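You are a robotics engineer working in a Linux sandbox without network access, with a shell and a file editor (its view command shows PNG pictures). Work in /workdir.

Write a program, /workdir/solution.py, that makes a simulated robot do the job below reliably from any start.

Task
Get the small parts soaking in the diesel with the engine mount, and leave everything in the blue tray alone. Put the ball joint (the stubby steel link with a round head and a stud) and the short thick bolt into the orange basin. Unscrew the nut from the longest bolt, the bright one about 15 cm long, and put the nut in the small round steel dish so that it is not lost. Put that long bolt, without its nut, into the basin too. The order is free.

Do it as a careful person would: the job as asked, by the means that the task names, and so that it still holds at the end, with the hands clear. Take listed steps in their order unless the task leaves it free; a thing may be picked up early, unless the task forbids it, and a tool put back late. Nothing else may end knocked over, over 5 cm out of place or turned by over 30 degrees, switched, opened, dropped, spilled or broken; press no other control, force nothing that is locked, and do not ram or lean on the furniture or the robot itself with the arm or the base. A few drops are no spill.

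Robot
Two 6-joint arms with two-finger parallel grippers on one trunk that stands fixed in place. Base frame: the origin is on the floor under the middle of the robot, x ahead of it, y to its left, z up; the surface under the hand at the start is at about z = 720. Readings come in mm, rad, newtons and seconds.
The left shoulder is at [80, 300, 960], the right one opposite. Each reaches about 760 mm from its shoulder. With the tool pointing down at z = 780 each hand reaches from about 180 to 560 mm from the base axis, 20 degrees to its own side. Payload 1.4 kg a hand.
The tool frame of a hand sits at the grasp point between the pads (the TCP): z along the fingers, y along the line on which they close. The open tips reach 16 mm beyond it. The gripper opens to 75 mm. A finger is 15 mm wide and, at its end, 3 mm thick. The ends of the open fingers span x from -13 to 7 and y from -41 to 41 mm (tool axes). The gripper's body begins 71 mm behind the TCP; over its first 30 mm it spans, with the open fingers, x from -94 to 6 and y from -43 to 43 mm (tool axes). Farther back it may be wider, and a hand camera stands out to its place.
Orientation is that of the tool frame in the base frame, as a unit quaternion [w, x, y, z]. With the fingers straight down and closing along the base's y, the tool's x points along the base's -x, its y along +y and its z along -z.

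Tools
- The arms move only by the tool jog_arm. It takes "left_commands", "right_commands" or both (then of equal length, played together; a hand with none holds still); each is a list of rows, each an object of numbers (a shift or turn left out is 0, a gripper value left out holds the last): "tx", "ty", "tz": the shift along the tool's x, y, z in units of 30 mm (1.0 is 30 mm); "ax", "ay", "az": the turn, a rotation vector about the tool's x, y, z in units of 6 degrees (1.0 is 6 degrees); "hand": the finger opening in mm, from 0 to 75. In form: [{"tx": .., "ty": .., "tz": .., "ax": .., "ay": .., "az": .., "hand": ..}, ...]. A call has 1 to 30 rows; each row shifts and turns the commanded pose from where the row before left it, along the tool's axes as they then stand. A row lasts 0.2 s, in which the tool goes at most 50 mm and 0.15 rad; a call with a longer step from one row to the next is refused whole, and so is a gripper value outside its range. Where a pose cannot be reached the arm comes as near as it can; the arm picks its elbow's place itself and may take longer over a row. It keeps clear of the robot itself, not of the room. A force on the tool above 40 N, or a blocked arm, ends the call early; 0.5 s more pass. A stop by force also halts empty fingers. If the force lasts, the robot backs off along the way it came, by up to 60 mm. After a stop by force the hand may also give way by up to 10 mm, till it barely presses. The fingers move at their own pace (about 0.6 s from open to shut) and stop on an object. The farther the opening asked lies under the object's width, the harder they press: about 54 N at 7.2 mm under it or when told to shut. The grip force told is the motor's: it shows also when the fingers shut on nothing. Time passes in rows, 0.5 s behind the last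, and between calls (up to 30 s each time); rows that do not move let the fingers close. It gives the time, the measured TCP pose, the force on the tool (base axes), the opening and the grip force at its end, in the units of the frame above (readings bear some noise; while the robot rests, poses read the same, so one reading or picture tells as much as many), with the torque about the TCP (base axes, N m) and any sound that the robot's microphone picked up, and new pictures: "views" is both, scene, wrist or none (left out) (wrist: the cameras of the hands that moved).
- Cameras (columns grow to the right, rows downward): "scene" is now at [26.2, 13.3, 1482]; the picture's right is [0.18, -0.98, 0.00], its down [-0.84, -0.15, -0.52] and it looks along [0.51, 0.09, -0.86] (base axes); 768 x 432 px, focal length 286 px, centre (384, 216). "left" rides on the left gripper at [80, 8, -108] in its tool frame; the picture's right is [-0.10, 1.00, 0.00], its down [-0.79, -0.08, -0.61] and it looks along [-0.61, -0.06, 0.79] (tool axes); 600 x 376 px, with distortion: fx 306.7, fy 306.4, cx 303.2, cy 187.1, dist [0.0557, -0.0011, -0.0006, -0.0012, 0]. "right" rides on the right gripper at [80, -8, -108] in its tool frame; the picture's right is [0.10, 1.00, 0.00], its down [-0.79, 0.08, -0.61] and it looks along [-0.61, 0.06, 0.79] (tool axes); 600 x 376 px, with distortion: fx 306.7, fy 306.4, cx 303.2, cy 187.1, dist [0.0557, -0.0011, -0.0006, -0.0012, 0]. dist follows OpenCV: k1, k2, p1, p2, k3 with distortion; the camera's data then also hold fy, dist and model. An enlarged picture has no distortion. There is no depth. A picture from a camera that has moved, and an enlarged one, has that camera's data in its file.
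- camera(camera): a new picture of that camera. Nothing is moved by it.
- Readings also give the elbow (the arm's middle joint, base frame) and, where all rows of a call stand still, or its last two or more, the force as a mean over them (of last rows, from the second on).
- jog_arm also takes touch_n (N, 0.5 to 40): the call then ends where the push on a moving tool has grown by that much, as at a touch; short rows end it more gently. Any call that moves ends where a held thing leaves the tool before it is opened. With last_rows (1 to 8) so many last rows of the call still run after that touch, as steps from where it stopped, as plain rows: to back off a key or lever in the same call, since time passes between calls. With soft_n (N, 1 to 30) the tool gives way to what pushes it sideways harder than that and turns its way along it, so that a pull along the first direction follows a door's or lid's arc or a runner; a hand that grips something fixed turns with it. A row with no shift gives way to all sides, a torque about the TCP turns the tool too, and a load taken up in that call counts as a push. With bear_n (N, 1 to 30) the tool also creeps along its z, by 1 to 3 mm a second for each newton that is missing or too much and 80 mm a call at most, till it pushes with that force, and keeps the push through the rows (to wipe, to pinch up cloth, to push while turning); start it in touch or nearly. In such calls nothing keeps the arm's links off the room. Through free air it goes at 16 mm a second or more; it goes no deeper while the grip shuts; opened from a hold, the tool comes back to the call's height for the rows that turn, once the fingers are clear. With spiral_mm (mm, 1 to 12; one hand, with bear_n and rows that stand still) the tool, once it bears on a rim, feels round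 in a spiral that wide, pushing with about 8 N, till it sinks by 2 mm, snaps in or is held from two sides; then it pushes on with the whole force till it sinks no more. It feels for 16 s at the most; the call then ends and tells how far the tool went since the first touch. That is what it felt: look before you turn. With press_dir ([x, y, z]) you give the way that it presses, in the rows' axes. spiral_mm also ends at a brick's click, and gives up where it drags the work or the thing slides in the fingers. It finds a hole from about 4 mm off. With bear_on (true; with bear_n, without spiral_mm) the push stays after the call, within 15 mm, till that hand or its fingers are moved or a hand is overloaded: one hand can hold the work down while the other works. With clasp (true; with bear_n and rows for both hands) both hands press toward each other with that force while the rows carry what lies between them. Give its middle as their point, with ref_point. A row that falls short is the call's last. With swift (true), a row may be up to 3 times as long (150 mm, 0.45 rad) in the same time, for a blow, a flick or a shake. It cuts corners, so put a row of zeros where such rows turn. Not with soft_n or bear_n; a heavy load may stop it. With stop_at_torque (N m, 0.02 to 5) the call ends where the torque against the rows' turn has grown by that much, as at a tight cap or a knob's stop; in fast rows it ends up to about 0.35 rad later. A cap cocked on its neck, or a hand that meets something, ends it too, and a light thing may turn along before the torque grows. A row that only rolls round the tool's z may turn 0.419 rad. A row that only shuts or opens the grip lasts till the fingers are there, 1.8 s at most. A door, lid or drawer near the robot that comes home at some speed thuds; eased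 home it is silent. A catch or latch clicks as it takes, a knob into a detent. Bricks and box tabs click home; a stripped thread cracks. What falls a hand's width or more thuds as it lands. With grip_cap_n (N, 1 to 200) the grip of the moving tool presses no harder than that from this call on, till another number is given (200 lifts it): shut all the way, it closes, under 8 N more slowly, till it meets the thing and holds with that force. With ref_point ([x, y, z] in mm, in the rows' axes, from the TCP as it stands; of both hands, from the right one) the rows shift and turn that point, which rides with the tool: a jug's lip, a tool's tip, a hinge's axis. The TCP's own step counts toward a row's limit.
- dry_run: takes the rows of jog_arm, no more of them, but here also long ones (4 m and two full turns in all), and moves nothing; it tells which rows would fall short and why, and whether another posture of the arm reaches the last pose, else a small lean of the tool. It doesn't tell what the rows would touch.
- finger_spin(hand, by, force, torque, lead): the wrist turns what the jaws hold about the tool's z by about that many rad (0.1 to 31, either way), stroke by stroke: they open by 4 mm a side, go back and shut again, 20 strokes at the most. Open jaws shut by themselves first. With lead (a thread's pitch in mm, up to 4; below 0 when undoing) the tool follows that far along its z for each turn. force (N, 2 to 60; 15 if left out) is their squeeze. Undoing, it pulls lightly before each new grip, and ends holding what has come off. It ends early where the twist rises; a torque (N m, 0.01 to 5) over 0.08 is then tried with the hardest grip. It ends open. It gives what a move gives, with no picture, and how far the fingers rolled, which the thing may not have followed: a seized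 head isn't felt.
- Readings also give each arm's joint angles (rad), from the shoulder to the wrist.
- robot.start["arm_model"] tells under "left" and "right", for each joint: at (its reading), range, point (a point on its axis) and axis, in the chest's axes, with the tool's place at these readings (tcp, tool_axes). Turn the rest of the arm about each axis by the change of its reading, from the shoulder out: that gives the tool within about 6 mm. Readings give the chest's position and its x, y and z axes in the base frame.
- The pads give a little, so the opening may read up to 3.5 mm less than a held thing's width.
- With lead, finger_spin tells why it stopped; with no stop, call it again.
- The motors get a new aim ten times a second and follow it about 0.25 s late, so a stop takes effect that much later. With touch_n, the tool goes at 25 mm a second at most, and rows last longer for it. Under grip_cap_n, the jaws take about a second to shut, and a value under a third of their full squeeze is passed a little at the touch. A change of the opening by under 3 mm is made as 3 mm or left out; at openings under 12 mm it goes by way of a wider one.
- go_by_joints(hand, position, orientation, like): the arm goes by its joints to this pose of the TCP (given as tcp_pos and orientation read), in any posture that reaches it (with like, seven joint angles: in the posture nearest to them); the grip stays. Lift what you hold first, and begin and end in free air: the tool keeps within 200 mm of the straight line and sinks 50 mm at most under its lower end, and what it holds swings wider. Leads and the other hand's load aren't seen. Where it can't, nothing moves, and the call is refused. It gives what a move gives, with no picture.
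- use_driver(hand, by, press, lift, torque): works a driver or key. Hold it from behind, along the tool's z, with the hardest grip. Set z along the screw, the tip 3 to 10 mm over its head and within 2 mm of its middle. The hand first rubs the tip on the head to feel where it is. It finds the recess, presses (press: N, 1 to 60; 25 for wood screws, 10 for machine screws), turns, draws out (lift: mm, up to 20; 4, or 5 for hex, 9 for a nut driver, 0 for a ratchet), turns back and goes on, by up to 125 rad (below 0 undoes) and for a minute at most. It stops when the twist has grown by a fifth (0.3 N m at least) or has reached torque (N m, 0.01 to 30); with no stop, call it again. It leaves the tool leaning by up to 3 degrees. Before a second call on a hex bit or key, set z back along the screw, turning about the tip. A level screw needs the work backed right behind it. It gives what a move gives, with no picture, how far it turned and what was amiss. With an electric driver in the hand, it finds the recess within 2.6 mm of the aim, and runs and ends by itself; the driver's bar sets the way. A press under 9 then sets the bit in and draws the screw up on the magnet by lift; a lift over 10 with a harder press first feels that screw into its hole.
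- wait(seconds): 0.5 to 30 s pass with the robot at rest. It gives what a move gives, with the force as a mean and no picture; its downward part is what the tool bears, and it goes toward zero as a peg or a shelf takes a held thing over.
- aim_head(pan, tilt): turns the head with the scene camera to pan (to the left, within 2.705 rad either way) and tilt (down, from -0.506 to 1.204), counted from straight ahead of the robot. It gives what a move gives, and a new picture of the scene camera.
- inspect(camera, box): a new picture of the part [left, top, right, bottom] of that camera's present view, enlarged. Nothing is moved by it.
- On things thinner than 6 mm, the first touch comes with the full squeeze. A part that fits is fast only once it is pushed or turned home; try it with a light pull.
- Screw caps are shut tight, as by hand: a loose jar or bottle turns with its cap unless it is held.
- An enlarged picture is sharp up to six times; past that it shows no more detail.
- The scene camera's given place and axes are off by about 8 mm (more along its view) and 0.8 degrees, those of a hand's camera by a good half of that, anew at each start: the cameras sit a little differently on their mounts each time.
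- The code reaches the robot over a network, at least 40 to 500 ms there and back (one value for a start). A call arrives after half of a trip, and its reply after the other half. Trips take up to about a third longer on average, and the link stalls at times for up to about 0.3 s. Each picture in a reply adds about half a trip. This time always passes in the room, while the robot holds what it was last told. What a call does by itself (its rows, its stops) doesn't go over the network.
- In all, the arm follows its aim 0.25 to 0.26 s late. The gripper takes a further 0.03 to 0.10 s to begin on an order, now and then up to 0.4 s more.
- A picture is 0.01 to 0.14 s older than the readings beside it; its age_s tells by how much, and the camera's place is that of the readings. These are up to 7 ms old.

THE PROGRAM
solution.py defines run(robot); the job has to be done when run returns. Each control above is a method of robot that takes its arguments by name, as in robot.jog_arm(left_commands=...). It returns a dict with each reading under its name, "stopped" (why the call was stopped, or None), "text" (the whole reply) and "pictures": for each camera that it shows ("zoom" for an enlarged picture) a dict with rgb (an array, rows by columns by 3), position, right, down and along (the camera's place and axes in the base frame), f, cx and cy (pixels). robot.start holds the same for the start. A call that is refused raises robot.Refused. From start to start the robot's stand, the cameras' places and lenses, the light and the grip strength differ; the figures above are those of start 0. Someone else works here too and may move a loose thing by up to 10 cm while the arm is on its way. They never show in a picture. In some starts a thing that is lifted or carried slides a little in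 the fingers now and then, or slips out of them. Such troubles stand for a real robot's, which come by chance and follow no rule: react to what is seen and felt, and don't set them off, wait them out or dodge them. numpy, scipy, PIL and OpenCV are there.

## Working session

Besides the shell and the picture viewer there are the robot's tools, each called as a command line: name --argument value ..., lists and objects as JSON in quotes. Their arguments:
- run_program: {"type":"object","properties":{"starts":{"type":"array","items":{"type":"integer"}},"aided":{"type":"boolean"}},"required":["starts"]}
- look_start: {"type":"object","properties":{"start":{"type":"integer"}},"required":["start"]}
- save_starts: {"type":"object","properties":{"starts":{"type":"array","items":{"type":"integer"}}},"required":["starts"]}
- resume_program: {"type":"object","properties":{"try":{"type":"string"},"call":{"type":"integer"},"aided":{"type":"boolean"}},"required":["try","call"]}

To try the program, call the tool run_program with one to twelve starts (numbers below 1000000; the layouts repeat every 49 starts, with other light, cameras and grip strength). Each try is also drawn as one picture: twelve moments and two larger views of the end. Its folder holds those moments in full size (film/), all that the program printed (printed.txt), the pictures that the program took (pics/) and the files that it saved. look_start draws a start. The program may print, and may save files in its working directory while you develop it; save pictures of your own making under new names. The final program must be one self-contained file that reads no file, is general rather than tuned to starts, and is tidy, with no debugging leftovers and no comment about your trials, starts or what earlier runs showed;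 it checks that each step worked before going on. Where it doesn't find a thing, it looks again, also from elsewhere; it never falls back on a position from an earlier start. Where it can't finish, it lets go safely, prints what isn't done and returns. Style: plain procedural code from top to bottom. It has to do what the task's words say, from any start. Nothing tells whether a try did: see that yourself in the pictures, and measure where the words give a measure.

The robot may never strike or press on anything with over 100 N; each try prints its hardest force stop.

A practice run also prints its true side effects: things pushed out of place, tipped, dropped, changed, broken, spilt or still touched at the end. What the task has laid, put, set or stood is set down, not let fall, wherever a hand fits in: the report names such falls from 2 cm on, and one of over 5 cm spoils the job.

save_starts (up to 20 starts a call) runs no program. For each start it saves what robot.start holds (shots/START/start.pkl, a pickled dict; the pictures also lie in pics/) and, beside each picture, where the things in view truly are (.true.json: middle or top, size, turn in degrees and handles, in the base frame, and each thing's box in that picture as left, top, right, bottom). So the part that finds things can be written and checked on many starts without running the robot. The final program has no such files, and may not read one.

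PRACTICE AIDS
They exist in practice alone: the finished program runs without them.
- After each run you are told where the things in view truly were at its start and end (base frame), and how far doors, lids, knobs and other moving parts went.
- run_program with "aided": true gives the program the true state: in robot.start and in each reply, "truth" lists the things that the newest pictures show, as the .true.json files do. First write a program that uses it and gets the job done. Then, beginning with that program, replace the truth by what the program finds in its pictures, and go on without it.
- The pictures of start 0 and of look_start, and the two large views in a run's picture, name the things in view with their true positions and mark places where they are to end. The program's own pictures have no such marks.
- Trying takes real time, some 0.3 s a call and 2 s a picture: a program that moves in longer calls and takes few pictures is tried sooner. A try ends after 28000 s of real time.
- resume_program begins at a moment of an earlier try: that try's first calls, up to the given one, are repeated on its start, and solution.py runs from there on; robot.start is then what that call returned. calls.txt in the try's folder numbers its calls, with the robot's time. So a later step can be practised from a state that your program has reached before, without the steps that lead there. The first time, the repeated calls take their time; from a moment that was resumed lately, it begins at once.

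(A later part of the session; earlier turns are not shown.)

```bash
cd /workdir; cat src/30_cam.py src/40_find.py
```

```text
# ---------------------------------------------------------------- cameras

def view_from(picture):
    axes = np.array([picture["right"], picture["down"], picture["along"]], float).T
    return {"rgb": picture["rgb"], "pose": frame(picture["position"], turn(turn_of(axes))),
            "focal": np.array([picture["f"], picture.get("fy", picture["f"])]),
            "centre": np.array([picture["cx"], picture["cy"]]), "dist": picture.get("dist")}


def pixels(view, points):
    seen = carry(inverse(view["pose"]), points)
    flat = seen[..., :2] / np.maximum(seen[..., 2:], 1e-3)
    if view["dist"] is not None:
        k1, k2, p1, p2, _ = view["dist"]
        x, y = np.clip(flat[..., 0], -2, 2), np.clip(flat[..., 1], -2, 2)
        r2 = x * x + y * y
        gain = 1 + r2 * (k1 + r2 * k2)
        flat = np.stack([x * gain + 2 * p1 * x * y + p2 * (r2 + 2 * x * x),
                         y * gain + p1 * (r2 + 2 * y * y) + 2 * p2 * x * y], -1)
    return flat * view["focal"] + view["centre"]


def on_level(pose, rays, height):
    """Where rays, given in a camera's own axes, meet the level plane at this height."""
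    rays = rays @ pose[:3, :3].T
    return pose[:3, 3] + rays * ((height - pose[2, 3]) / rays[..., 2:])


def plain_view(camera):
    """The camera's lens and its best known pose, without a new picture."""
    pose = nudged(S["lens"]["scene"]["pose"], S["head error"]) if camera == "scene" else hand_pose(camera) @ S["eye"][camera]
    return dict(S["lens"][camera], pose=pose)


def look(camera, points=None):
    """A new picture; with points, the enlarged part of the camera's view that holds them."""
    plain = plain_view(camera)
    if points is None:
        picture = act("camera", camera=camera)["pictures"][camera]
    else:
        size = np.array(plain["rgb"].shape[1::-1])
        spots = pixels(S["lens"][camera] if camera == "scene" else plain, points)
        low, high = np.clip(spots.min(0), 0, size), np.clip(spots.max(0), 0, size)
        half = size / 2 * np.clip(((high - low) / size).max(), 1 / 6, 1)
        middle = np.clip((low + high) / 2, half, size - half)
        box = np.r_[middle - half, middle + half].round().astype(int).tolist()
        picture = act("inspect", camera=camera, box=box)["pictures"]["zoom"]
    view = dict(view_from(picture), pose=plain["pose"], camera=camera)
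    view["free"] = np.full(view["rgb"].shape[:2], 255, np.uint8)
    if camera != "scene":
        for side in (1, -1):
            finger = (FINGER_HULL + [0, opening(camera) / 2, 0]) * [1, side, 1]
            corners = pixels(view, carry(hand_pose(camera), finger)).astype(np.int32)
            cv2.fillConvexPoly(view["free"], cv2.convexHull(corners), 0)
        body = pixels(view, carry(hand_pose(camera), BODY_HULL)).astype(np.int32)
        cv2.fillConvexPoly(view["free"], cv2.convexHull(body), 0)
    return view


def area_around(middle, reach):
    return np.array([middle[0] - reach, middle[0] + reach, middle[1] - reach, middle[1] + reach]).round()


def corners_of(area, height):
    return [(x, y, height) for x in area[:2] for y in area[2:]]


def area_grid(area, height, step):
    x, y = np.meshgrid(np.arange(area[0], area[1], step), np.arange(area[2], area[3], step), indexing="ij")
    return np.stack([x, y, np.full_like(x, height)], -1)


def plan_view(views, area, height, step):
    """The pictures as seen from straight above (rows along x, columns along y), and where they show anything."""
    x, y = np.ogrid[area[0]:area[1]:step, area[2]:area[3]:step]
    image, seen = np.zeros((x.size, y.size, 3), np.uint8), np.zeros((x.size, y.size), bool)
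    for view in views:
        (fx, fy), (cx, cy), (along, eye) = view["focal"], view["centre"], view["pose"][:3, 2:].T
        to_camera = inverse(view["pose"])[:3] @ [[0, step, area[0]], [step, 0, area[2]], [0, 0, height], [0, 0, 1]]
        spots, _ = cv2.initUndistortRectifyMap(np.array([[fx, 0, cx], [0, fy, cy], [0, 0, 1]]), view["dist"],
                                               np.linalg.inv(to_camera), np.eye(3), seen.shape[::-1], cv2.CV_32FC2)
        depth = along[0] * x + (along[1] * y + along[2] * height - along @ eye)
        free = (cv2.remap(view["free"], spots, None, cv2.INTER_LINEAR) == 255) & (depth > 0.4 * np.hypot(x - eye[0], y - eye[1]))
        if free.any():
            rgb = blur(view["rgb"], max(0.3, 0.4 * step * fx / np.median(depth[free][::50])))
            image[free] = cv2.remap(rgb, spots, None, cv2.INTER_LINEAR)[free]
            seen |= free
    return image, seen


def brightness(rgb):
    return np.log(cv2.cvtColor(rgb, cv2.COLOR_RGB2GRAY).astype(np.float32) + 15)


def blur(image, width):
    return cv2.GaussianBlur(image, (0, 0), width)


def blur_seen(image, seen, width):
    weight = seen.astype(np.float32)
    return blur(image * weight, width) / np.maximum(blur(weight, width), 1e-3)


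def peak(scores):
    return np.array(np.unravel_index(scores.argmax(), scores.shape))


# ---------------------------------------------------------------- calibration

def fingertip_shift(hand):
    """How far the fingertips appear from where they should, in the tool's axes."""
    tool = hand_pose(hand)
    view = look(hand, carry(tool, [(0, y, z) for y in (-52, 52) for z in (-5, 25)]))
    light = blur(brightness(view["rgb"]), 1.0)
    reach = int(0.1 * view["focal"][0])
    slope_v, slope_u = (np.pad(slope, 3 * reach) for slope in np.gradient(light))
    outlines, normals, spots = [], [], []
    for side in (1, -1):
        corners = (FINGERTIP + [0, opening(hand) / 2, 0]) * [1, side, 1]
        marks = np.vstack([np.linspace(a, b, 6, endpoint=False) for a, b in zip(corners, corners[1:])] + [corners[-1]])
        along = unit(np.diff(pixels(view, carry(tool, marks)), axis=0))
        outlines.append((marks[1:] + marks[:-1]) / 2)
        normals.append(side * along[:, ::-1] * [-1, 1])
        expected, score = pixels(view, carry(tool, outlines[-1])), 0
        for (u, v), normal in zip(expected.round().astype(int) + 2 * reach, normals[-1]):
            window = np.s_[v:v + 2 * reach + 1, u:u + 2 * reach + 1]
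            score = score + np.tanh(8 * (slope_u[window] * normal[0] + slope_v[window] * normal[1]))
        spots.append(expected + peak(score)[::-1] - reach)
    outline, normal, spot = np.vstack(outlines), np.vstack(normals), np.vstack(spots)
    shift = least_squares(lambda d: (pixels(view, carry(tool, outline + d)) - spot).ravel(), np.zeros(3)).x
    across = pixels(view, carry(tool, outline + shift))[:, None] + normal[:, None] * np.arange(-5, 5.1, 0.25)[:, None]
    rise = np.gradient(map_coordinates(light, across[..., ::-1].transpose(2, 0, 1), order=1, mode="nearest"), axis=1)
    edge = across[np.arange(len(across)), rise.argmax(1)]
    return least_squares(lambda d: ((pixels(view, carry(tool, outline + d)) - edge) * normal).sum(1),
                         shift, loss="soft_l1").x


def stone_pattern(image, seen):
    light = brightness(image)
    return (blur_seen(light, seen, 1) - blur_seen(light, seen, 7)) * seen


def match_bench(view, pattern):
    """Rays of a hand camera and the spots of the bench's pattern that they show, or None."""
    first, half = view["pose"], 18
    for reach in (45, 6):
        image, seen = plan_view([view], BENCH_AREA, BENCH, 1)
        grid = area_grid(BENCH_AREA, BENCH, 1.0)
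        seen &= np.linalg.norm(grid - view["pose"][:3, 3], axis=2) < 1.7 * (view["pose"][2, 3] - BENCH)
        own = stone_pattern(image, seen)
        usable = cv2.erode(seen.astype(np.uint8), np.ones((2 * half + 1,) * 2), borderValue=0)
        cells = 12 * np.argwhere(usable[::12, ::12])
        padded, pairs = np.pad(pattern, half + reach), []
        for i, j in cells[::1 + len(cells) // 250]:
            window = padded[i:i + 2 * (half + reach) + 1, j:j + 2 * (half + reach) + 1]
            scores = cv2.matchTemplate(window, own[i - half:i + half + 1, j - half:j + half + 1], cv2.TM_CCOEFF_NORMED)
            a, b = peak(scores)
            if scores[a, b] > 0.5 and 0 < min(a, b) and max(a, b) < 2 * reach:
                fine = [(s[0] - s[2]) / (2 * (s[0] + s[2] - 2 * s[1]) - 1e-9)
                        for s in (scores[a - 1:a + 2, b], scores[a, b - 1:b + 2])]
                pairs.append((grid[i, j], grid[i, j] + [a + fine[0] - reach, b + fine[1] - reach, 0]))
        if len(pairs) < 20:
            return None
        here, there = np.array(pairs).transpose(1, 0, 2)
        agree = cv2.findHomography(here[:, :2], there[:, :2], cv2.RANSAC, 0.7 + reach / 25)[1].ravel() > 0
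        if agree.sum() < 20:
            return None
        rays, spots = carry(inverse(view["pose"]), here[agree]), there[agree]
        fit = least_squares(lambda d: np.r_[(on_level(nudged(first, d), rays, BENCH) - spots).ravel(), d / POSE_SCALE / 50],
                            np.zeros(6), x_scale=POSE_SCALE)
        view = dict(view, pose=nudged(first, fit.x))
    thin = 1 + len(rays) // 60
    return rays[::thin], spots[::thin]


def beside_basin(hand, x, y, z, yaw, pitch, lean):
    """A tool pose on the hand's own side of the basin."""
    side = SIDE[hand]
    return frame((S["basin"][0] + x, S["basin"][1] + y * side, z),
                 about("x", lean * side) @ about("y", pitch) @ about("z", yaw * side) @ DOWN)


def calibrate(tiles):
    """Measures the errors of the cameras' mounts and of the joints' zeros from views of the bench."""
    pattern, sights = stone_pattern(*plan_view(tiles, BENCH_AREA, BENCH, 1)), []
    head = plain_view("scene")["pose"]
    for hand in HANDS:
        shifts = []
        set_grip(hand, 75)
        for pose in (beside_basin(hand, *place) for place in CALIBRATION_POSES):
            if room_at(hand, pose, gripper_balls(hand, 75)) < 35:
                continue
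            travel(hand, pose)
            if len(shifts) < 3:
                shifts.append(fingertip_shift(hand))
            match = match_bench(look(hand), pattern)
            if match:
                sights.append((hand, joints_of(hand), read_pose(hand), match[0], carry(inverse(head), match[1])))
        if sum(sight[0] == hand for sight in sights) < 3:
            raise Setback("the %s camera cannot be matched to the bench" % hand)
        S["eye"][hand] = shifted(S["eye"][hand], -np.median(shifts, axis=0))
        park(hand)

    def unpack(errors, hand):
        own, at = errors[6:22] if hand == "left" else errors[22:38], S["model"][hand]["at"]
        arm = np.insert(own[:13], 2, 0) + np.r_[np.zeros(13), WRIST_SAG]
        arm[7:10] += chain(hand, at)[0][:3, 3] - chain(hand, at, arm)[0][:3, 3] + own[6:9]
        return arm, frame((6, 0, TIP), turn(own[13:])) @ frame((-6, 0, -TIP)) @ S["eye"][hand]

    def misfit(scaled):
        errors, misses = scaled * spread, [scaled]
        scene = nudged(head, errors[:6])
        for (hand, joints, read, rays, scene_rays), play in zip(sights, errors[38:].reshape(-1, 6)):
            arm, eye = unpack(errors, hand)
            pose = nudged(correction(hand, joints, arm) @ read, play) @ eye
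            misses.append((on_level(pose, rays, BENCH) - on_level(scene, scene_rays, BENCH))[:, :2].ravel() / 0.7)
        return np.concatenate(misses)

    per_hand = [0.008] * 3 + [0.035] * 3 + [1] * 3 + [0.008, 0.008, 0.001, 0.004] + [0.006] * 3
    spread = np.r_[[7] * 3, [0.01] * 3, per_hand * 2, ([0.8] * 3 + [0.002] * 3) * len(sights)]
    errors = least_squares(misfit, np.zeros(len(spread)), max_nfev=6).x * spread
    S["head error"] = errors[:6]
    for hand in HANDS:
        S["errors"][hand], S["eye"][hand] = unpack(errors, hand)


# ---------------------------------------------------------------- finding things

def edge_field(light, floor=0.05):
    """Two channels that tell the direction of the edges, whichever side is the brighter."""
    along_x, along_y = np.gradient(light)
    strength = along_x ** 2 + along_y ** 2 + floor ** 2
    return np.dstack([(along_x ** 2 - along_y ** 2) / strength, 2 * along_x * along_y / strength])


def correlate(image, template):
    """The sum of products for the template's middle at each pixel."""
    half = template.shape[0] // 2
    padded = cv2.copyMakeBorder(image, half, half, half, half, cv2.BORDER_CONSTANT)
    return cv2.matchTemplate(padded, template.astype(np.float32), cv2.TM_CCORR)


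def ring_score(image, seen, radius):
    """For each pixel, the share of a circle round it that runs along edges."""
    x, y = np.mgrid[-radius - 4:radius + 5, -radius - 4:radius + 5]
    weight, angle = np.exp(-(np.hypot(x, y) - radius) ** 2 / 2), 2 * np.arctan2(y, x)
    field = edge_field(blur(brightness(image), 0.7)) * cv2.erode(seen.astype(np.uint8), np.ones((5, 5)))[..., None]
    return correlate(field, np.dstack([np.cos(angle), np.sin(angle)]) * (weight / weight.sum())[..., None])


def orange(image):
    red, green, blue = blur(image, 1).astype(np.float32).transpose(2, 0, 1) + 10
    return (red > 1.35 * green) & (red > 1.8 * blue)


def find_basin():
    """Finds the basin, and the engine mount in it unless the basin stands where it stood.  False if it is not seen."""
    area, (radius, height) = np.array([300, 1100, -600, 600]), BASIN_WALL[-1]
    image, seen = plan_view([look("scene")], area, BENCH + height, 2)
    x, y = np.mgrid[-110:111, -110:111]
    wall = (np.hypot(x, y) > 70) & (np.hypot(x, y) < 100)
    colour = correlate((orange(image) & seen).astype(np.float32), wall / wall.sum())
    if colour.max() < 0.3:
        return False
    area = area_around(area[::2] + 2 * peak(colour), 270)
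    view = look("scene", corners_of(area_around(area[::2] + 270, 235), BENCH + height))
    image, seen = plan_view([view], area, BENCH + height, 1)
    rim = np.minimum(ring_score(image, seen, radius + 5), ring_score(image, seen, radius - 5))[230:310, 230:310]
    basin = area[::2] + 230 + peak(rim)
    note("basin", basin, colour.max(), rim.max())
    if rim.max() < 0.2:
        return False
    if "basin" not in S or np.linalg.norm(basin - S["basin"]) > 3:
        score, mount = find_mount(view, basin)
        note("mount", score, mount[:2, 3] - basin, heading(mount[:, 0]))
        if score < 0.5:
            return False
        S.update(basin=basin, mount=mount)
    return True


def find_mount(view, basin):
    """The best fit of the bright top edges of the engine mount's two plates: its score and the mount's pose."""
    area = area_around(basin, 190)
    image, _ = plan_view([view], area, BENCH + MOUNT_BLOCKS[1, 1, 2], 1)
    (xx, xy), (_, yy) = map(np.gradient, np.gradient(blur(np.log(image.min(2).astype(np.float32) + 15), 1.8)))
    x, y, best = *np.mgrid[-105:106, -105:106], (0, 0, 0, 0)
    for yaw in range(-90, 90, 2):
        c, s = about("z", yaw)[:2, 0].tolist()
        ridges = np.clip(-20 * (c * c * xx + 2 * c * s * xy + s * s * yy), 0, 1)
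        deep, wide = c * x + s * y, abs(c * y - s * x)
        lines = np.exp(-(deep - 3) ** 2) + np.exp(-(deep - 50) ** 2)
        plates, beyond = lines * (wide < 60), lines * (abs(wide - 74) < 8)
        scores = correlate(cv2.dilate(ridges, np.ones((2, 2))), (plates - beyond) / plates.sum())[90:290, 90:290]
        best = max(best, (scores.max(), yaw, *(area[::2] + 90 + peak(scores))))
    return best[0], frame((*best[2:], BENCH), about("z", best[1]))


def find_dish(camera, area):
    """Finds the dish by its rim.  False if it is not seen."""
    radius, height = DISH_WALL[-1]
    view = look(camera, corners_of(area, BENCH + height) if camera == "scene" else None)
    image, seen = plan_view([view], area, BENCH + height, 1)
    scores = ring_score(image, seen & ~orange(image), radius)
    note("dish", camera, area[::2] + peak(scores), scores.max())
    if scores.max() < 0.25:
        return False
    S["dish"] = area[::2] + peak(scores)
    return True


def steel_features(light, seen=None):
    """Edge direction, darkness and highlights of a plan view at 0.5 mm a pixel, brought to 1 mm a pixel."""
    light = blur(light, 0.8)
    matt = cv2.morphologyEx(light, cv2.MORPH_OPEN, cv2.getStructuringElement(cv2.MORPH_ELLIPSE, (13, 13)))
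    around = blur(matt, 20) if seen is None else blur_seen(matt, seen, 20)
    features = np.dstack([edge_field(light), 1.5 * np.clip(around - matt, -0.3, 0.6), 2 * np.clip(light - matt - 0.3, 0, 0.8)])
    if seen is not None:
        features *= cv2.erode(seen.astype(np.uint8), np.ones((7, 7)))[..., None]
    return np.ascontiguousarray(blur(features, 1.8)[::2, ::2])


def sketch(name, axes, ray):
    """The features that a part with these axes shows in a plan view, when it is seen along the ray."""
    half = int(max(np.hypot(*end) for piece in PARTS[name]["pieces"] for end in piece[:2])) + 18
    spots = (area_grid([-half, half + 0.1] * 2, 0, 0.5) @ axes).astype(np.float32)
    grey, nearest, ray = np.zeros(spots.shape[:2]), np.full(spots.shape[:2], np.inf), ray @ axes
    for start, end, radius, finish in PARTS[name]["pieces"]:
        start, end = np.r_[start, 0], np.r_[end, 0]
        along = unit(end - start)
        sideways = unit(np.cross(along, ray))
        inward = np.cross(sideways, along)
        length, across, depth = ((spots - start) @ np.array([along, sideways, inward]).T).transpose(2, 0, 1)
        chord, slope = np.sqrt(np.maximum(radius ** 2 - across ** 2, 0)), ray @ along + 1e-6
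        caps = -length / slope, (along @ (end - start) - length) / slope
        wall = (-chord - depth) / (ray @ inward)
        enter = np.maximum(wall, np.minimum(*caps))
        hit = (enter < np.minimum((chord - depth) / (ray @ inward), np.maximum(*caps))) & (enter < nearest)
        dark, shine, width = FINISHES[finish]
        grey[hit] = dark + shine * np.exp(-(across[hit] / radius / width) ** 4) * (enter == wall)[hit]
        nearest[hit] = enter[hit]
    body = (nearest < np.inf).astype(np.float32)
    return steel_features(np.log(15 + np.where(body > 0, grey, 110 * (1 - 0.6 * blur(body, 6)))).astype(np.float32))


def find_part(name, views, area, heed, like=None, clean=lambda light, height: light):
    """The best fit of a lying part to the heeded spots of a plan view: its score and its pose.

    With like, the part lies about that way round.
    """
    height = BENCH + PARTS[name]["height"]
    image, seen = plan_view(views, area, height, 0.5)
    features, spots = steel_features(clean(brightness(image), height), seen) * heed[..., None], area_grid(area, height, 1.0)

    def fit(yaw, roll, cell, reach):
        low, high = np.maximum(np.subtract(cell, reach), 0), np.add(cell, reach)
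        window = features[low[0]:high[0], low[1]:high[1]]
        template = sketch(name, about("z", yaw) @ about("x", roll), unit(spots[cell] - views[0]["pose"][:3, 3]))
        weight, own = np.minimum(1, 4 * blur(np.linalg.norm(template, axis=2), 2)), (template ** 2).sum()
        common, energy = correlate(window, template), correlate((window ** 2).sum(2), weight)
        scores = common * (1.4 / (np.maximum(energy, 0) + own) + 0.3 / own)
        return float(scores.max()), yaw, roll, tuple(peak(scores) + low)

    step = 4 if name in ("long bolt", "bare bolt") else 30 if name == "nut" else 10
    yaws, flips, rolls = range(0, 360, step), (0, 180), (0, 180) if name == "ball joint" else (0,)
    if like is not None:
        yaws, flips, rolls = heading(like[:, 0]) + np.arange(-40, 41, step), (0,), (0 if like[2, 2] > 0 else 180,)
    cells = np.argwhere(heed)
    if not len(cells):
        return 0, None
    middle, reach = tuple((cells.min(0) + cells.max(0)) // 2), np.ptp(cells, axis=0) // 2 + 10
    _, yaw, _, cell = max(fit(yaw, roll, middle, reach) for yaw in yaws for roll in rolls)
    fits = [fit(yaw + flip + change, roll, cell, 130)
            for flip, roll, change in product(flips, rolls, np.linspace(-step, step, 7))]
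    score, yaw, roll, cell = max(fits)
    note(name, "score", score, "at", spots[cell], "yaw", yaw % 360, "roll", roll,
         "next", max([0] + [f[0] for f in fits if abs(f[1] - yaw) > 90 or f[2] != roll]))
    return score, frame(spots[cell], about("z", yaw) @ about("x", roll))


def survey():
    """Enlarged pictures of the bench within the arms' reach."""
    return [look("scene", corners_of([x, x + 250, y - 190, y + 190], BENCH)) for x in (500, 280) for y in (-360, 360, 0)]


def darkening(before, after, area):
    """How much darker each spot of a plan view has become between two surveys."""
    old, new = (brightness(plan_view(views, area, BENCH + 8, 1)[0]) for views in (before, after))
    return blur(old - new, 1) - np.median(old - new)


def past_rim(eye, spots, middle, wall):
    """How far outside a vessel's rim the lines of sight from a camera to these spots pass."""
    radius, height = wall[-1]
    return np.linalg.norm(on_level(eye, carry(inverse(eye), spots), BENCH + height)[..., :2] - middle, axis=-1) - radius


def open_bench(view, area):
    """Where in a plan view a camera sees the bench itself, and not the vessels."""
    spots = area_grid(area, BENCH + 8, 1.0)
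    return ((past_rim(view["pose"], spots, S["basin"], BASIN_WALL) > 6) & (past_rim(view["pose"], spots, S["dish"], DISH_WALL) > 6)
            & (np.linalg.norm(spots[..., :2] - S["dish"], axis=-1) > DISH_WALL[-1][0]))


def outline(name, lying, margin):
    """The spots of the bench's plan view that a lying part covers, with a margin."""
    spots = np.zeros(np.diff(BENCH_AREA)[::2], np.uint8)
    for x, y, _, radius in placed(lying, part_balls(name)):
        cv2.circle(spots, (int(y - BENCH_AREA[2]), int(x - BENCH_AREA[0])), int(radius) + margin, 1, -1)
    return spots


def without_bench(light, height):
    """Takes the bench's own pattern, as the first survey shows it round the parts, out of a plan view's brightness."""
    bench = brightness(plan_view(S["first survey"], BENCH_AREA, height, 0.5)[0])
    for name, lying in S["first place"].items():
        cover = cv2.resize(outline(name, lying, 14), None, fx=2, fy=2)
        bench += blur(cover.astype(np.float32), 4) * (blur_seen(bench, cover == 0, 20) - bench)
    light = light - bench - np.median(light - bench)
    cracks = cv2.morphologyEx(bench, cv2.MORPH_BLACKHAT, np.ones((41, 41)))
    return light - cracks * np.clip(8 * blur(light, 1.5) - 0.5, 0, 1)


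def locate(name, tiles):
    """The pose of a part on the bench, or None.  It is sought at its first place and wherever something is new."""
    darker = darkening(S["first survey"], tiles, BENCH_AREA)
    heed = cv2.dilate(blur(darker, 5), np.ones((13, 13))) > 0.12
    if name in S["first place"]:
        first = outline(name, S["first place"][name], 8) > 0
        if blur(np.abs(darker), 2.5)[first].max() < 0.15:
            return S["first place"][name]
        heed |= first
    score, lying = find_part(name, tiles, BENCH_AREA, heed & open_bench(tiles[0], BENCH_AREA), clean=without_bench)
    return lying if score > 0.38 else None


def search_with_hands(name):
    """Looks for a part with the hands' cameras, from either side of the basin."""
    for hand in HANDS:
        pose = beside_basin(hand, -200, 340, 930, 35, 0, 0)
        if room_at(hand, pose, gripper_balls(hand, 75)) > 35:
            set_grip(hand, 75)
            travel(hand, pose)
            view, area = look(hand), area_around(S["basin"] + [-110, 300 * SIDE[hand]], 200)
            park(hand)
            score, lying = find_part(name, [view], area, open_bench(view, area))
            if score > (0.5 if name == "ball joint" else 0.7):
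                return lying
    return None


def new_in_basin(before, after):
    area = area_around(S["basin"], BASIN_WALL[3][0])
    inside = np.linalg.norm(area_grid(area, BENCH, 1.0)[..., :2] - S["basin"], axis=2) < BASIN_WALL[3][0]
    count = (blur(np.abs(darkening(before, after, area)), 2.5)[inside] > 0.25).sum()
    note("new in basin", count)
    return count > 150


def nut_in_dish():
    """Whether a dark spot of a nut's size lies on the dish's bright floor."""
    area, (radius, height) = area_around(S["dish"], 80), DISH_WALL[0]
    view, spots = look("scene", corners_of(area, BENCH)), area_grid(area, BENCH + height, 1.0)
    floor = ((np.linalg.norm(spots[..., :2] - S["dish"], axis=2) < radius - 5)
             & (past_rim(view["pose"], spots, S["dish"], DISH_WALL) < -6) & (past_rim(view["pose"], spots, S["basin"], BASIN_WALL) > 12))
    light = brightness(plan_view([view], area, BENCH + height, 1)[0])
    dark = blur(np.clip(np.median(light[floor]) - light, 0, 1) * floor, 4).max() if floor.any() else 0
    note("dark in dish", dark)
    return dark > 0.45
```

```bash
cd /workdir; cat src/60_nut.py; cat dev/final.py; cat dev/hooks.py; diff /tmp/src_v1/50_handle.py src/50_handle.py; cat dev/g1.py; cat dev/fake.py | head -80
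```

```text
# ---------------------------------------------------------------- the long bolt and its nut

def hand_over():
    """Passes the long bolt from the left hand into the right one, which takes it from the side."""
    if S["in hand"]["left"][0, 0] < 0 or inverse(S["in hand"]["left"])[0, 3] > -30:
        return put_back("left")
    giving = np.vstack([gripper_balls("left", 36), load_balls("left")])
    taking, options = gripper_balls("right", 60), []
    for (x, y, cost), height, yaw, lean in product(WORK_PLACES, (830, 855, 880, 905), (135, 150), (0, 15, -15, -28)):
        bolt = frame((*(S["basin"] + [x, y]), height), about("z", yaw))
        left, right = bolt @ frame(axes=about("x", lean)) @ inverse(S["in hand"]["left"]), bolt @ SIDE_GRIP
        gap = min(room_at("right", right, taking), 40)
        if gap > 10 and gap_between(placed(left, gripper_balls("left", 36)), placed(right, taking)) > 4:
            poses = left, backed(left, 50), shifted(left, 110 * right[:3, 2])
            gap = min(gap, *[room_at("left", pose, giving) for pose in poses])
            options.append((gap - 0.1 * height - 0.1 * abs(lean) - cost, gap, left, right))
    _, gap, left, right = max(options, key=lambda option: option[0], default=(0, 0, None, None))
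    if gap < 10:
        raise Setback("there is no place to pass the bolt")
    note("handover", gap, right[:3, 3], right[:3, 2], left[:3, 2])
    waiting = shifted(left, 110 * right[:3, 2])
    travel("left", waiting, within=3)
    set_grip("right", 60)
    travel("right", right, within=2)
    left = hand_pose("right") @ inverse(right) @ left
    line("left", left, pace=12, within=1.5)
    look("right"); look("scene", corners_of(area_around(right[:2, 3], 130), right[2, 3]))
    set_grip("right", 0)
    note("passed", opening("right"), change_between(hand_pose("right"), right)[:3])
    if not 6 < opening("right") < 12:
        set_grip("right", 60)
        line("left", waiting)
        raise Setback("the right hand missed the bolt")
    S["held"], S["in hand"]["right"] = {"left": None, "right": S["held"]["left"]}, inverse(SIDE_GRIP)
    line("left", backed(left, 50), grip=36)
    if not holds("right"):
        raise Setback("the bolt was lost as it was passed")


def over_nut(bolt, along, roll):
    """The left tool's pose on the bolt's axis, facing its tip."""
    return bolt @ frame((along, 0, 0), about("y", -90) @ about("z", 180 + roll))


def plan_unscrewing():
    """Where the right hand is to hold the bolt, tip up, and the roll at which the left hand's strokes begin."""
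    holding, turning = np.vstack([gripper_balls("right", 10), load_balls("right")]), gripper_balls("left", 38)
    options = []
    for (x, y, cost), height, yaw, tilt in product(WORK_PLACES, (845, 865, 885), (135, 150), (10, 20, 30)):
        bolt = frame((*(S["basin"] + [x, y]), height), about("z", yaw) @ about("y", tilt - 90))
        gap = min(room_at("right", bolt @ SIDE_GRIP, holding), 32)
        options.append((gap - 0.1 * height - 0.1 * tilt - cost, gap, bolt))
    for _, gap, bolt in sorted(options, key=lambda option: -option[0]):
        for first in (75, 60, 90, 45) if gap > 15 else ():
            poses = [over_nut(bolt, along, first - roll) for along in (45, 135) for roll in (-10, 90, 190)]
            if all(room_at("left", pose, turning) > 20 for pose in poses):
                note("unscrew at", gap, bolt[:3, 3], bolt[:3, 0], first)
                return bolt, first
    raise Setback("there is no place to unscrew the nut")


def left_on_bolt():
    """The left tool's place in the frame of the bolt that the right hand holds."""
    return carry(inverse(held_pose("right")), hand_pose("left")[:3, 3])


def centre_on_grip(roll, before=None):
    """Corrects where the bolt is taken to be by where the shut left hand has been drawn."""
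    across, closing = over_nut(np.eye(4), 0, roll)[:3, :2].T
    shift = (left_on_bolt() @ closing) * closing
    if before is not None:
        shift += ((left_on_bolt() + before) @ across / 2) * across
    S["in hand"]["right"] = S["in hand"]["right"] @ frame(0.7 * shift)


def feel_for_nut(first):
    """Pinches its way down the thread, from two sides in turn, until the fingertips meet the nut; then opens around it."""
    for step, along in enumerate(range(84, 43, -5)):
        roll = first - 90 * (step % 2)
        line("left", over_nut(held_pose("right"), along, roll), pace=10, within=1.5, grip=38)
        width = set_grip("left", 7)
        note("feel", along, width, left_on_bolt())
        if width > 8.2:
            centre_on_grip(roll)
        if width > NUT_WIDTH - 3.5 and step > 0:
            along = left_on_bolt()[0] - 10
            line("left", over_nut(held_pose("right"), along, first), pace=10, grip=38)
            return along
    raise Setback("the nut was not felt on the bolt")


def roll_left(start, end, first_roll, last_roll, grip, before=(), after=()):
    """One half turn of the left hand about the bolt, with straight moves to other places on the bolt around it."""
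    marks = [*((along, first_roll) for along in before), *np.linspace((start, first_roll), (end, last_roll), 9)[1:],
             *((along, last_roll) for along in after)]
    follow("left", as_read("left", [over_nut(held_pose("right"), *mark) for mark in marks]), 8, grip, swift=True)


def unscrew():
    """Turns the nut off in half turns.  A light pull behind each tells whether it has come free."""
    bolt, first = plan_unscrewing()
    park("left")
    travel("right", bolt @ SIDE_GRIP, within=2)
    set_grip("left", 38)
    travel("left", over_nut(held_pose("right"), 130, first), within=3)
    look("left"); look("scene", corners_of(area_around(bolt[:2, 3], 130), bolt[2, 3]))
    along, last = feel_for_nut(first), first - 180
    look("left")
    for stroke in range(60):
        settle("left", over_nut(held_pose("right"), along, first), 2.5)
        before = left_on_bolt()
        roll_left(along, along + THREAD_PITCH / 2, first, last, NUT_WIDTH - 3, after=[along + 14])
        along += THREAD_PITCH / 2
        if stroke % 6 == 0 or left_on_bolt()[0] - before[0] > 3.5: note(stroke, before - [along, 0, 0], left_on_bolt() - [before[0], 0, 0], opening("left"), opening("right"), S["in hand"]["right"][:3, 3])
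        if not holds("right"):
            raise Setback("the bolt has left the right hand")
        if opening("left") < NUT_WIDTH - 2:
            line("left", over_nut(held_pose("right"), along + 14, last), grip=38)
            roll_left(along + 14, 110, last, first, 38)
            along = feel_for_nut(first)
            continue
        if left_on_bolt()[0] - before[0] > 5:
            line("left", over_nut(held_pose("right"), along + 28, last), pace=8)
            if left_on_bolt()[0] - before[0] > 16:
                break
        centre_on_grip(last, before)
        line("left", over_nut(held_pose("right"), along, last), pace=15)
        roll_left(along, along, last, first, 38)
    else:
        raise Setback("the nut does not come off")
    note("off after", stroke + 1)
    S["held"], S["in hand"]["left"] = {"left": "nut", "right": "bare bolt"}, frame((0, 0, 5), about("x", 180))
    S["to do"] = ["nut", "bare bolt"] + [name for name in S["to do"] if name != "long bolt"]
    S["first place"].pop("long bolt", None)
    line("left", over_nut(held_pose("right"), along + 55, last), grip=0)
    look("left")


"""Builds the final program: src/*.py without the development lines."""
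import ast, glob, re, sys
text = "".join(open(p).read() for p in sorted(glob.glob("/workdir/src/*.py")))
tree = ast.parse(text)
lines = text.split("\n")
drop = set()
def is_dev(node):
    if isinstance(node, ast.Expr) and isinstance(node.value, ast.Call) and isinstance(node.value.func, ast.Name):
        return node.value.func.id in ("note", "checkpoint", "look")
    if isinstance(node, ast.If) and not node.orelse and all(is_dev(n) for n in node.body):
        return True
    if isinstance(node, ast.Assign) and ast.unparse(node.targets[0]) == "S['gap']":
        return True
    return False
for node in ast.walk(tree):
    if isinstance(node, ast.stmt) and is_dev(node):
        drop |= set(range(node.lineno - 1, node.end_lineno))
out = "\n".join(l for i, l in enumerate(lines) if i not in drop)
out = re.sub(r"\n{4,}", "\n\n\n", out).rstrip() + "\n"
compile(out, "solution.py", "exec")
for word in ("note(", "checkpoint", "CALLS", '"gap"', "truth"):
    assert word not in out, word
open(sys.argv[1] if len(sys.argv) > 1 else "/workdir/solution.py", "w").write(out)
print(len(out.split("\n")), "lines; dropped", len(drop))
if len(sys.argv) > 2:
    for i in sorted(drop): print(i, lines[i][:150])


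# ======== development hooks
import pickle, time
np.set_printoptions(precision=2, suppress=True, linewidth=170)
LOG = []
def note(*a):
    _print("[%.0f]" % S["reading"]["clock"], *[round(float(x), 2) if isinstance(x, (float, np.floating)) else (tuple(round(float(y), 2) for y in x) if isinstance(x, tuple) else x) for x in a], file=NOTES[0], flush=True)
import builtins, sys
_print = builtins.print
NOTES = [sys.stdout]
def print(*a):
    if NOTES[0] is not sys.stdout: note("!!", *a)
    if not str(a[0]).startswith("   "): _print(*[str(x)[:70] for x in a])
_look = look
def look(camera, points=None):
    v = _look(camera, points); v["index"] = len(LOG)
    import sys
    LOG.append(dict(v, rgb=cv2.imencode(".jpg", v["rgb"], [1, 97])[1], free=cv2.imencode(".png", v["free"])[1], tag=sys._getframe(1).f_code.co_name, clock=S["reading"]["clock"], hands={h: hand_pose(h) for h in HANDS}, widths={h: opening(h) for h in HANDS}))
    return v
def checkpoint(name):
    d = {k: v for k, v in S.items() if k not in ("robot",) and (k != "tiles" or name == "cal")}
    d["lens"] = {k: dict(v, rgb=np.zeros(v["rgb"].shape[:2] + (0,))) for k, v in d["lens"].items()}
    d["reading"] = {k: v for k, v in d["reading"].items() if k != "pictures"}
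    for k in ("first survey", "last survey"): d[k] = [dict(t, rgb=cv2.imencode(".jpg", t["rgb"], [1, 97])[1], free=cv2.imencode(".png", t["free"])[1]) for t in d[k]]
    pickle.dump(d, open("S_%s.pkl" % name, "wb")); note("checkpoint", name, "calls", CALLS[0])
LOG_INDEX = lambda t: t["index"]
CALLS = [0]
def count_calls(robot):
    class P:
        def __getattr__(s, k):
            a = getattr(robot, k)
            if not callable(a) or k == "Refused": return a
            def f(**kw):
                CALLS[0] += 1
                r = a(**kw)
                for t in r.get("truth") or []:
                    p = t.get("centre") or t.get("middle")
                    if p and not (t["name"] == "bolt nut" and p[0] > 850) and t["name"] in ("ball joint", "wash basin", "thick short bolt", "longest bolt", "bolt nut", "steel parts dish", "engine mount"):
                        if t["name"] not in TRUTH or np.abs(np.subtract(p, TRUTH[t["name"]])).max() > 1.5: note("   truth", t["name"], p, t.get("turn_deg", t.get("yaw", "")))
                        TRUTH[t["name"]] = p
                for h in HANDS:
                    if h + "_wrist_force" in r and np.linalg.norm(r[h + "_wrist_force"]) > 27: note("   FORCE", h, r[h + "_wrist_force"], sys._getframe(3).f_code.co_name, sys._getframe(4).f_code.co_name)
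                if r.get("stopped"): print("   STOPPED", k, r["stopped"])
                if "sound" in r.get("text", "") or "heard" in r.get("text", ""): print("   SOUND", [l for l in r["text"].split("\n") if "sound" in l or "heard" in l])
                return r
            return f
    return P()
TRUTH = {}
def restore(robot, path):
    S.update(pickle.load(open(path, "rb"))); S["robot"] = robot
    un = lambda l: dict(l, rgb=cv2.imdecode(l["rgb"], 1), free=cv2.imdecode(l["free"], 0))
    for k in ("first survey", "last survey"): S[k] = [un(t) for t in S[k]]
    if robot: S["reading"] = robot.wait(seconds=0.5)
def dump():
    pickle.dump(LOG, open("log.pkl", "wb"))
def run(robot):
    NOTES[0] = open("notes.txt", "w")
    t = time.time(); c = time.process_time()
    try: trial(count_calls(robot))
    finally:
        dump(); print("real", round(time.time() - t), "cpu", round(time.process_time() - c), "MB", __import__("resource").getrusage(0).ru_maxrss // 1000)
6a7,11
> def open_for(name, grasp):
>     """The opening for a grasp: the less, the more one finger stands higher than the other."""
>     return 36 - (24 if "bolt" in name else 10) * abs(grasp[2, 1])
> 
> 
12c17
<     fingers, tips = gripper_balls(hand, 36), np.array([(x, y, TIP) for x in (-5, 6) for y in (-8, 8)])
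---
>     tips = np.array([(x, y, TIP) for x in (-5, 6) for y in (-8, 8)])
16c21
<     for grip, swing, skew, pitch, lean in product(grips, (0, 180), skews, (0, 12, 24, 36, 45, 52, -15, -30), range(-30, 31, 10)):
---
>     for grip, swing, skew, pitch, lean in product(grips, (0, 180), skews, (0, 12, 24, 36, 44, 50, -15, -30), range(-30, 31, 10)):
18,21c23,27
<         axes = about("z", heading(straight[:, 0]) + swing) @ about("x", 180 + lean) @ about("y", -pitch)
<         grasp = frame(carry(lying, (grip, 0, 0)), axes)
<         grasp = backed(grasp, (carry(grasp, tips)[:, 2].min() - BENCH - 1) / axes[2, 2])
<         cost = 0.15 * abs(pitch) + 0.5 * abs(lean) + (name != "nut") * (0.2 * abs(skew) + swing / 15) + abs(grip - grips[0]) ** 0.75
---
>         upright = about("z", heading(straight[:, 0]) + swing) @ about("x", 180 + lean)
>         grasp = backed(frame(carry(lying, (grip, 0, 0)), upright @ about("y", -pitch)), 11)
>         grasp = shifted(grasp, upright[:, 2] * (BENCH + 1 - carry(grasp, tips)[:, 2].min()) / upright[2, 2])
>         cost = 0.15 * abs(pitch) + abs(lean) * (0.4 + abs(pitch) / 60) + abs(grip - grips[0]) ** 0.75
>         cost += (name != "nut") * (abs(skew) * (0.2 + abs(lean * skew) / 3000) + swing / 15)
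22a29
>         fingers = gripper_balls(hand, open_for(name, grasp))
24,25c31,32
<         gap = min(clearance(balls), 20, *[gap_between(balls, other) + 10 for other in others])
<         options.append((gap - cost, gap, cost, grasp, straight))
---
>         gap = min(clearance(balls), 16, *[gap_between(balls, other) + 10 for other in others])
>         options.append((gap - cost, gap, cost, grasp, straight, fingers))
27,30c34,37
<     for hope, gap, cost, grasp, straight in sorted(options, key=lambda option: -option[0]):
<         if hope > best[0] and gap > 3:
<             gap = min(gap, room_at(hand, grasp, fingers), room_at(hand, backed(grasp, 60), fingers))
<             if gap > 3 and gap - cost > best[0]:
---
>     for hope, gap, cost, grasp, straight, fingers in sorted(options, key=lambda option: -option[0]):
>         if hope > best[0] and gap > 2:
>             gap = min(gap, room_at(hand, grasp, fingers), room_at(hand, backed(grasp, 50), fingers))
>             if gap > 2 and gap - cost > best[0]:
42c49
<     return score > 0.3 and np.linalg.norm(aside) < 7 and (degrees_between(seen, lying) < 18 or name == "nut")
---
>     return score > 0.3 and np.linalg.norm(aside) < 7 and (degrees_between(seen, lying) < 18 or name in ("nut", "short bolt"))
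46,49c53,59
<     """Takes up a lying part after a last look at it from close by; that look is overruled if the head sees no change."""
<     lying = S["lying"][name]
<     set_grip(hand, 36)
<     travel(hand, backed(grasp, 60), within=3)
---
>     """Takes up a lying part after a last look at it from close by; that look is overruled if the head sees no change.
> 
>     A part so far under the basin's rim that only the fingertips' corners get at it is just drawn out, to be taken anew.
>     """
>     lying, lean, width = S["lying"][name], abs(grasp[2, 1]), open_for(name, grasp)
>     set_grip(hand, width)
>     travel(hand, backed(grasp, 50), within=3)
53c63
<     above = shifted(grasp, (1.5 + 11 * abs(grasp[2, 1])) * UP)
---
>     above = shifted(grasp, (1.5 + (width / 2 - 7) * lean) * UP)
58,59c68,69
<     line(hand, grasp)
<     note("at grasp", change_between(hand_pose(hand), grasp)[:3], S["reading"][hand + "_wrist_force"])
---
>     line(hand, shifted(grasp, -K["press"] * lean * UP), pace=2)
>     note("at grasp", change_between(hand_pose(hand), grasp)[:3], S["reading"][hand + "_wrist_force"], S["reading"][hand + "_wrist_torque"])
64a75,79
>     outward = np.r_[lying[:2, 3] - S["basin"], 0]
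>     if lean * abs(grasp[2, 0]) > 0.12 and np.linalg.norm(outward) < 235:
>         drawn = shifted(grasp, 38 * unit(outward) + 3 * UP)
>         line(hand, drawn, pace=6)
>         return line(hand, shifted(drawn, 25 * UP), pace=8, grip=width)
from fake import *
import fake as F
s=int(sys.argv[1]); name=sys.argv[2]
out=[]
prog.note=lambda *a: out.append(a)
for r,a in [(100,a) for a in range(-15,106,15)]+[(70,a) for a in range(0,91,30)]:
    b,W=fake(s); prog.plan_way=PW
    W[name]=shifted(W[name],(r*np.cos(np.radians(a)),r*np.sin(np.radians(a)),0)); S['lying']=dict(W); del S['lying']['long bolt']; S['to do']=[name]
    if name=='ball joint': del S['lying']['short bolt']
    out.clear(); err=''; t=time.time()
    try:
        next_step(name); next_step(name)
    except Setback as e: err=str(e)+' '+str(S['held']['right'])
    g=[o for o in out if o[0]=='grasp']; rel=[o for o in out if o[0]=='release']
    print(r,a,'R',round(np.linalg.norm(W[name][:2,3]-b)),*([g[0][1],'merit %.0f gap %.0f'%(g[0][4],g[0][6]),g[0][8],g[0][10],'grip %.0f'%g[0][12][0]] if g else []),[o[2] for o in out if o[0]=='travel'],'rel z %.0f gap %.0f'%(rel[0][6][2],rel[0][4]) if rel else '',err,round(time.time()-t))
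from p1 import *
import sys
WID={'long bolt':8.4,'bare bolt':8.4,'short bolt':8.4,'ball joint':15,'nut':16.5}
PW=prog.plan_way
def fake(s, rng=None):
    S.clear(); b=setup(s); S["reading"]=dict(S['reading']); S['reading']['clock']=0
    S.update({"to do": ["long bolt", "short bolt", "ball joint"], "in hand": {}, "first place": {}, "laid": [], "missed": [], "doubted": np.eye(4), "delivered": set(), "last survey": None})
    S['aim']={h:read_pose(h) for h in HANDS}
    W={'long bolt':frame((*(b+[-213,270]),728.5),about('z',180)),'short bolt':frame((*(b+[-251,-170]),727),about('z',180)),'ball joint':frame((*(b+[-161,-252]),731),about('z',180))}
    def follow(hand,poses,pace,grip=None,swift=False):
        q=joints_of(hand); a=read_pose(hand)
        for p in poses:
            n=int(max(distance(a,p)/30,degrees_between(a,p)/8))+1
            for k in range(1,n+1):
                q2=posture(hand,nudged(a,change_between(a,p)*k/n),q,0.0)
                if q2 is None: print('   !!! unreachable on path',hand,p[:3,3]); continue
                q=q2
            a=p
        S['reading'][hand+'_joint angles']=q; S['reading'][hand+'_tcp_pos']=a[:3,3]
        x,y,z,w=Rotation.from_matrix(a[:3,:3]).as_quat(); S['reading'][hand+'_orientation']=[w,x,y,z]; S['aim'][hand]=a
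        if grip is not None:
            S["reading"][hand+"_gripper_width"]=max(grip,WID.get(S["held"][hand],8.4) if grip!=14 and grip!=7 else 16.5)
    prog.follow=follow
    def pw(hand,a,b_,m,r):
        t=time.time(); w=PW(hand,a,b_,m,r); import sys
        if w is not None and S['held'][hand]:
            P=np.array([carry(chain(hand,q)[0]@S['in hand'][hand],(0,0,0)) for q in w]); print('   load',S['held'][hand],'from edge',round(P[0,0]-b[0]+292),round(P[:,0].min()-b[0]+292),'top',round(P[:,2].max()))
        m<45 and print('   way',hand,sys._getframe(2).f_code.co_name,m,None if w is None else (len(w),round(max(chain(hand,q)[0][2,3] for q in w))),round(time.time()-t,1)); return w
    prog.plan_way=pw
    prog.look=lambda *a,**k:None
    prog.find_basin=lambda:True; prog.find_dish=lambda *a:True
    prog.find_part=lambda name,*a,**k:(0.9,W[name])
    prog.survey=lambda:None
    prog.locate=lambda n,t:W[n]; S['lying']=dict(W); prog.still_there=lambda *a:True
    prog.nut_in_dish=lambda:True; prog.new_in_basin=lambda *a:True
    for h in HANDS: follow(h,[parking_pose(h)],1)
    return b,W
if __name__=='__main__':
  for s in map(int,sys.argv[1:]):
    b,W=fake(s); print('-----',s,b); t=time.time()
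    try:
        while S['to do']: next_step(S['to do'][0])
    except Setback as e: print('SETBACK',e)
    print(time.time()-t)
```

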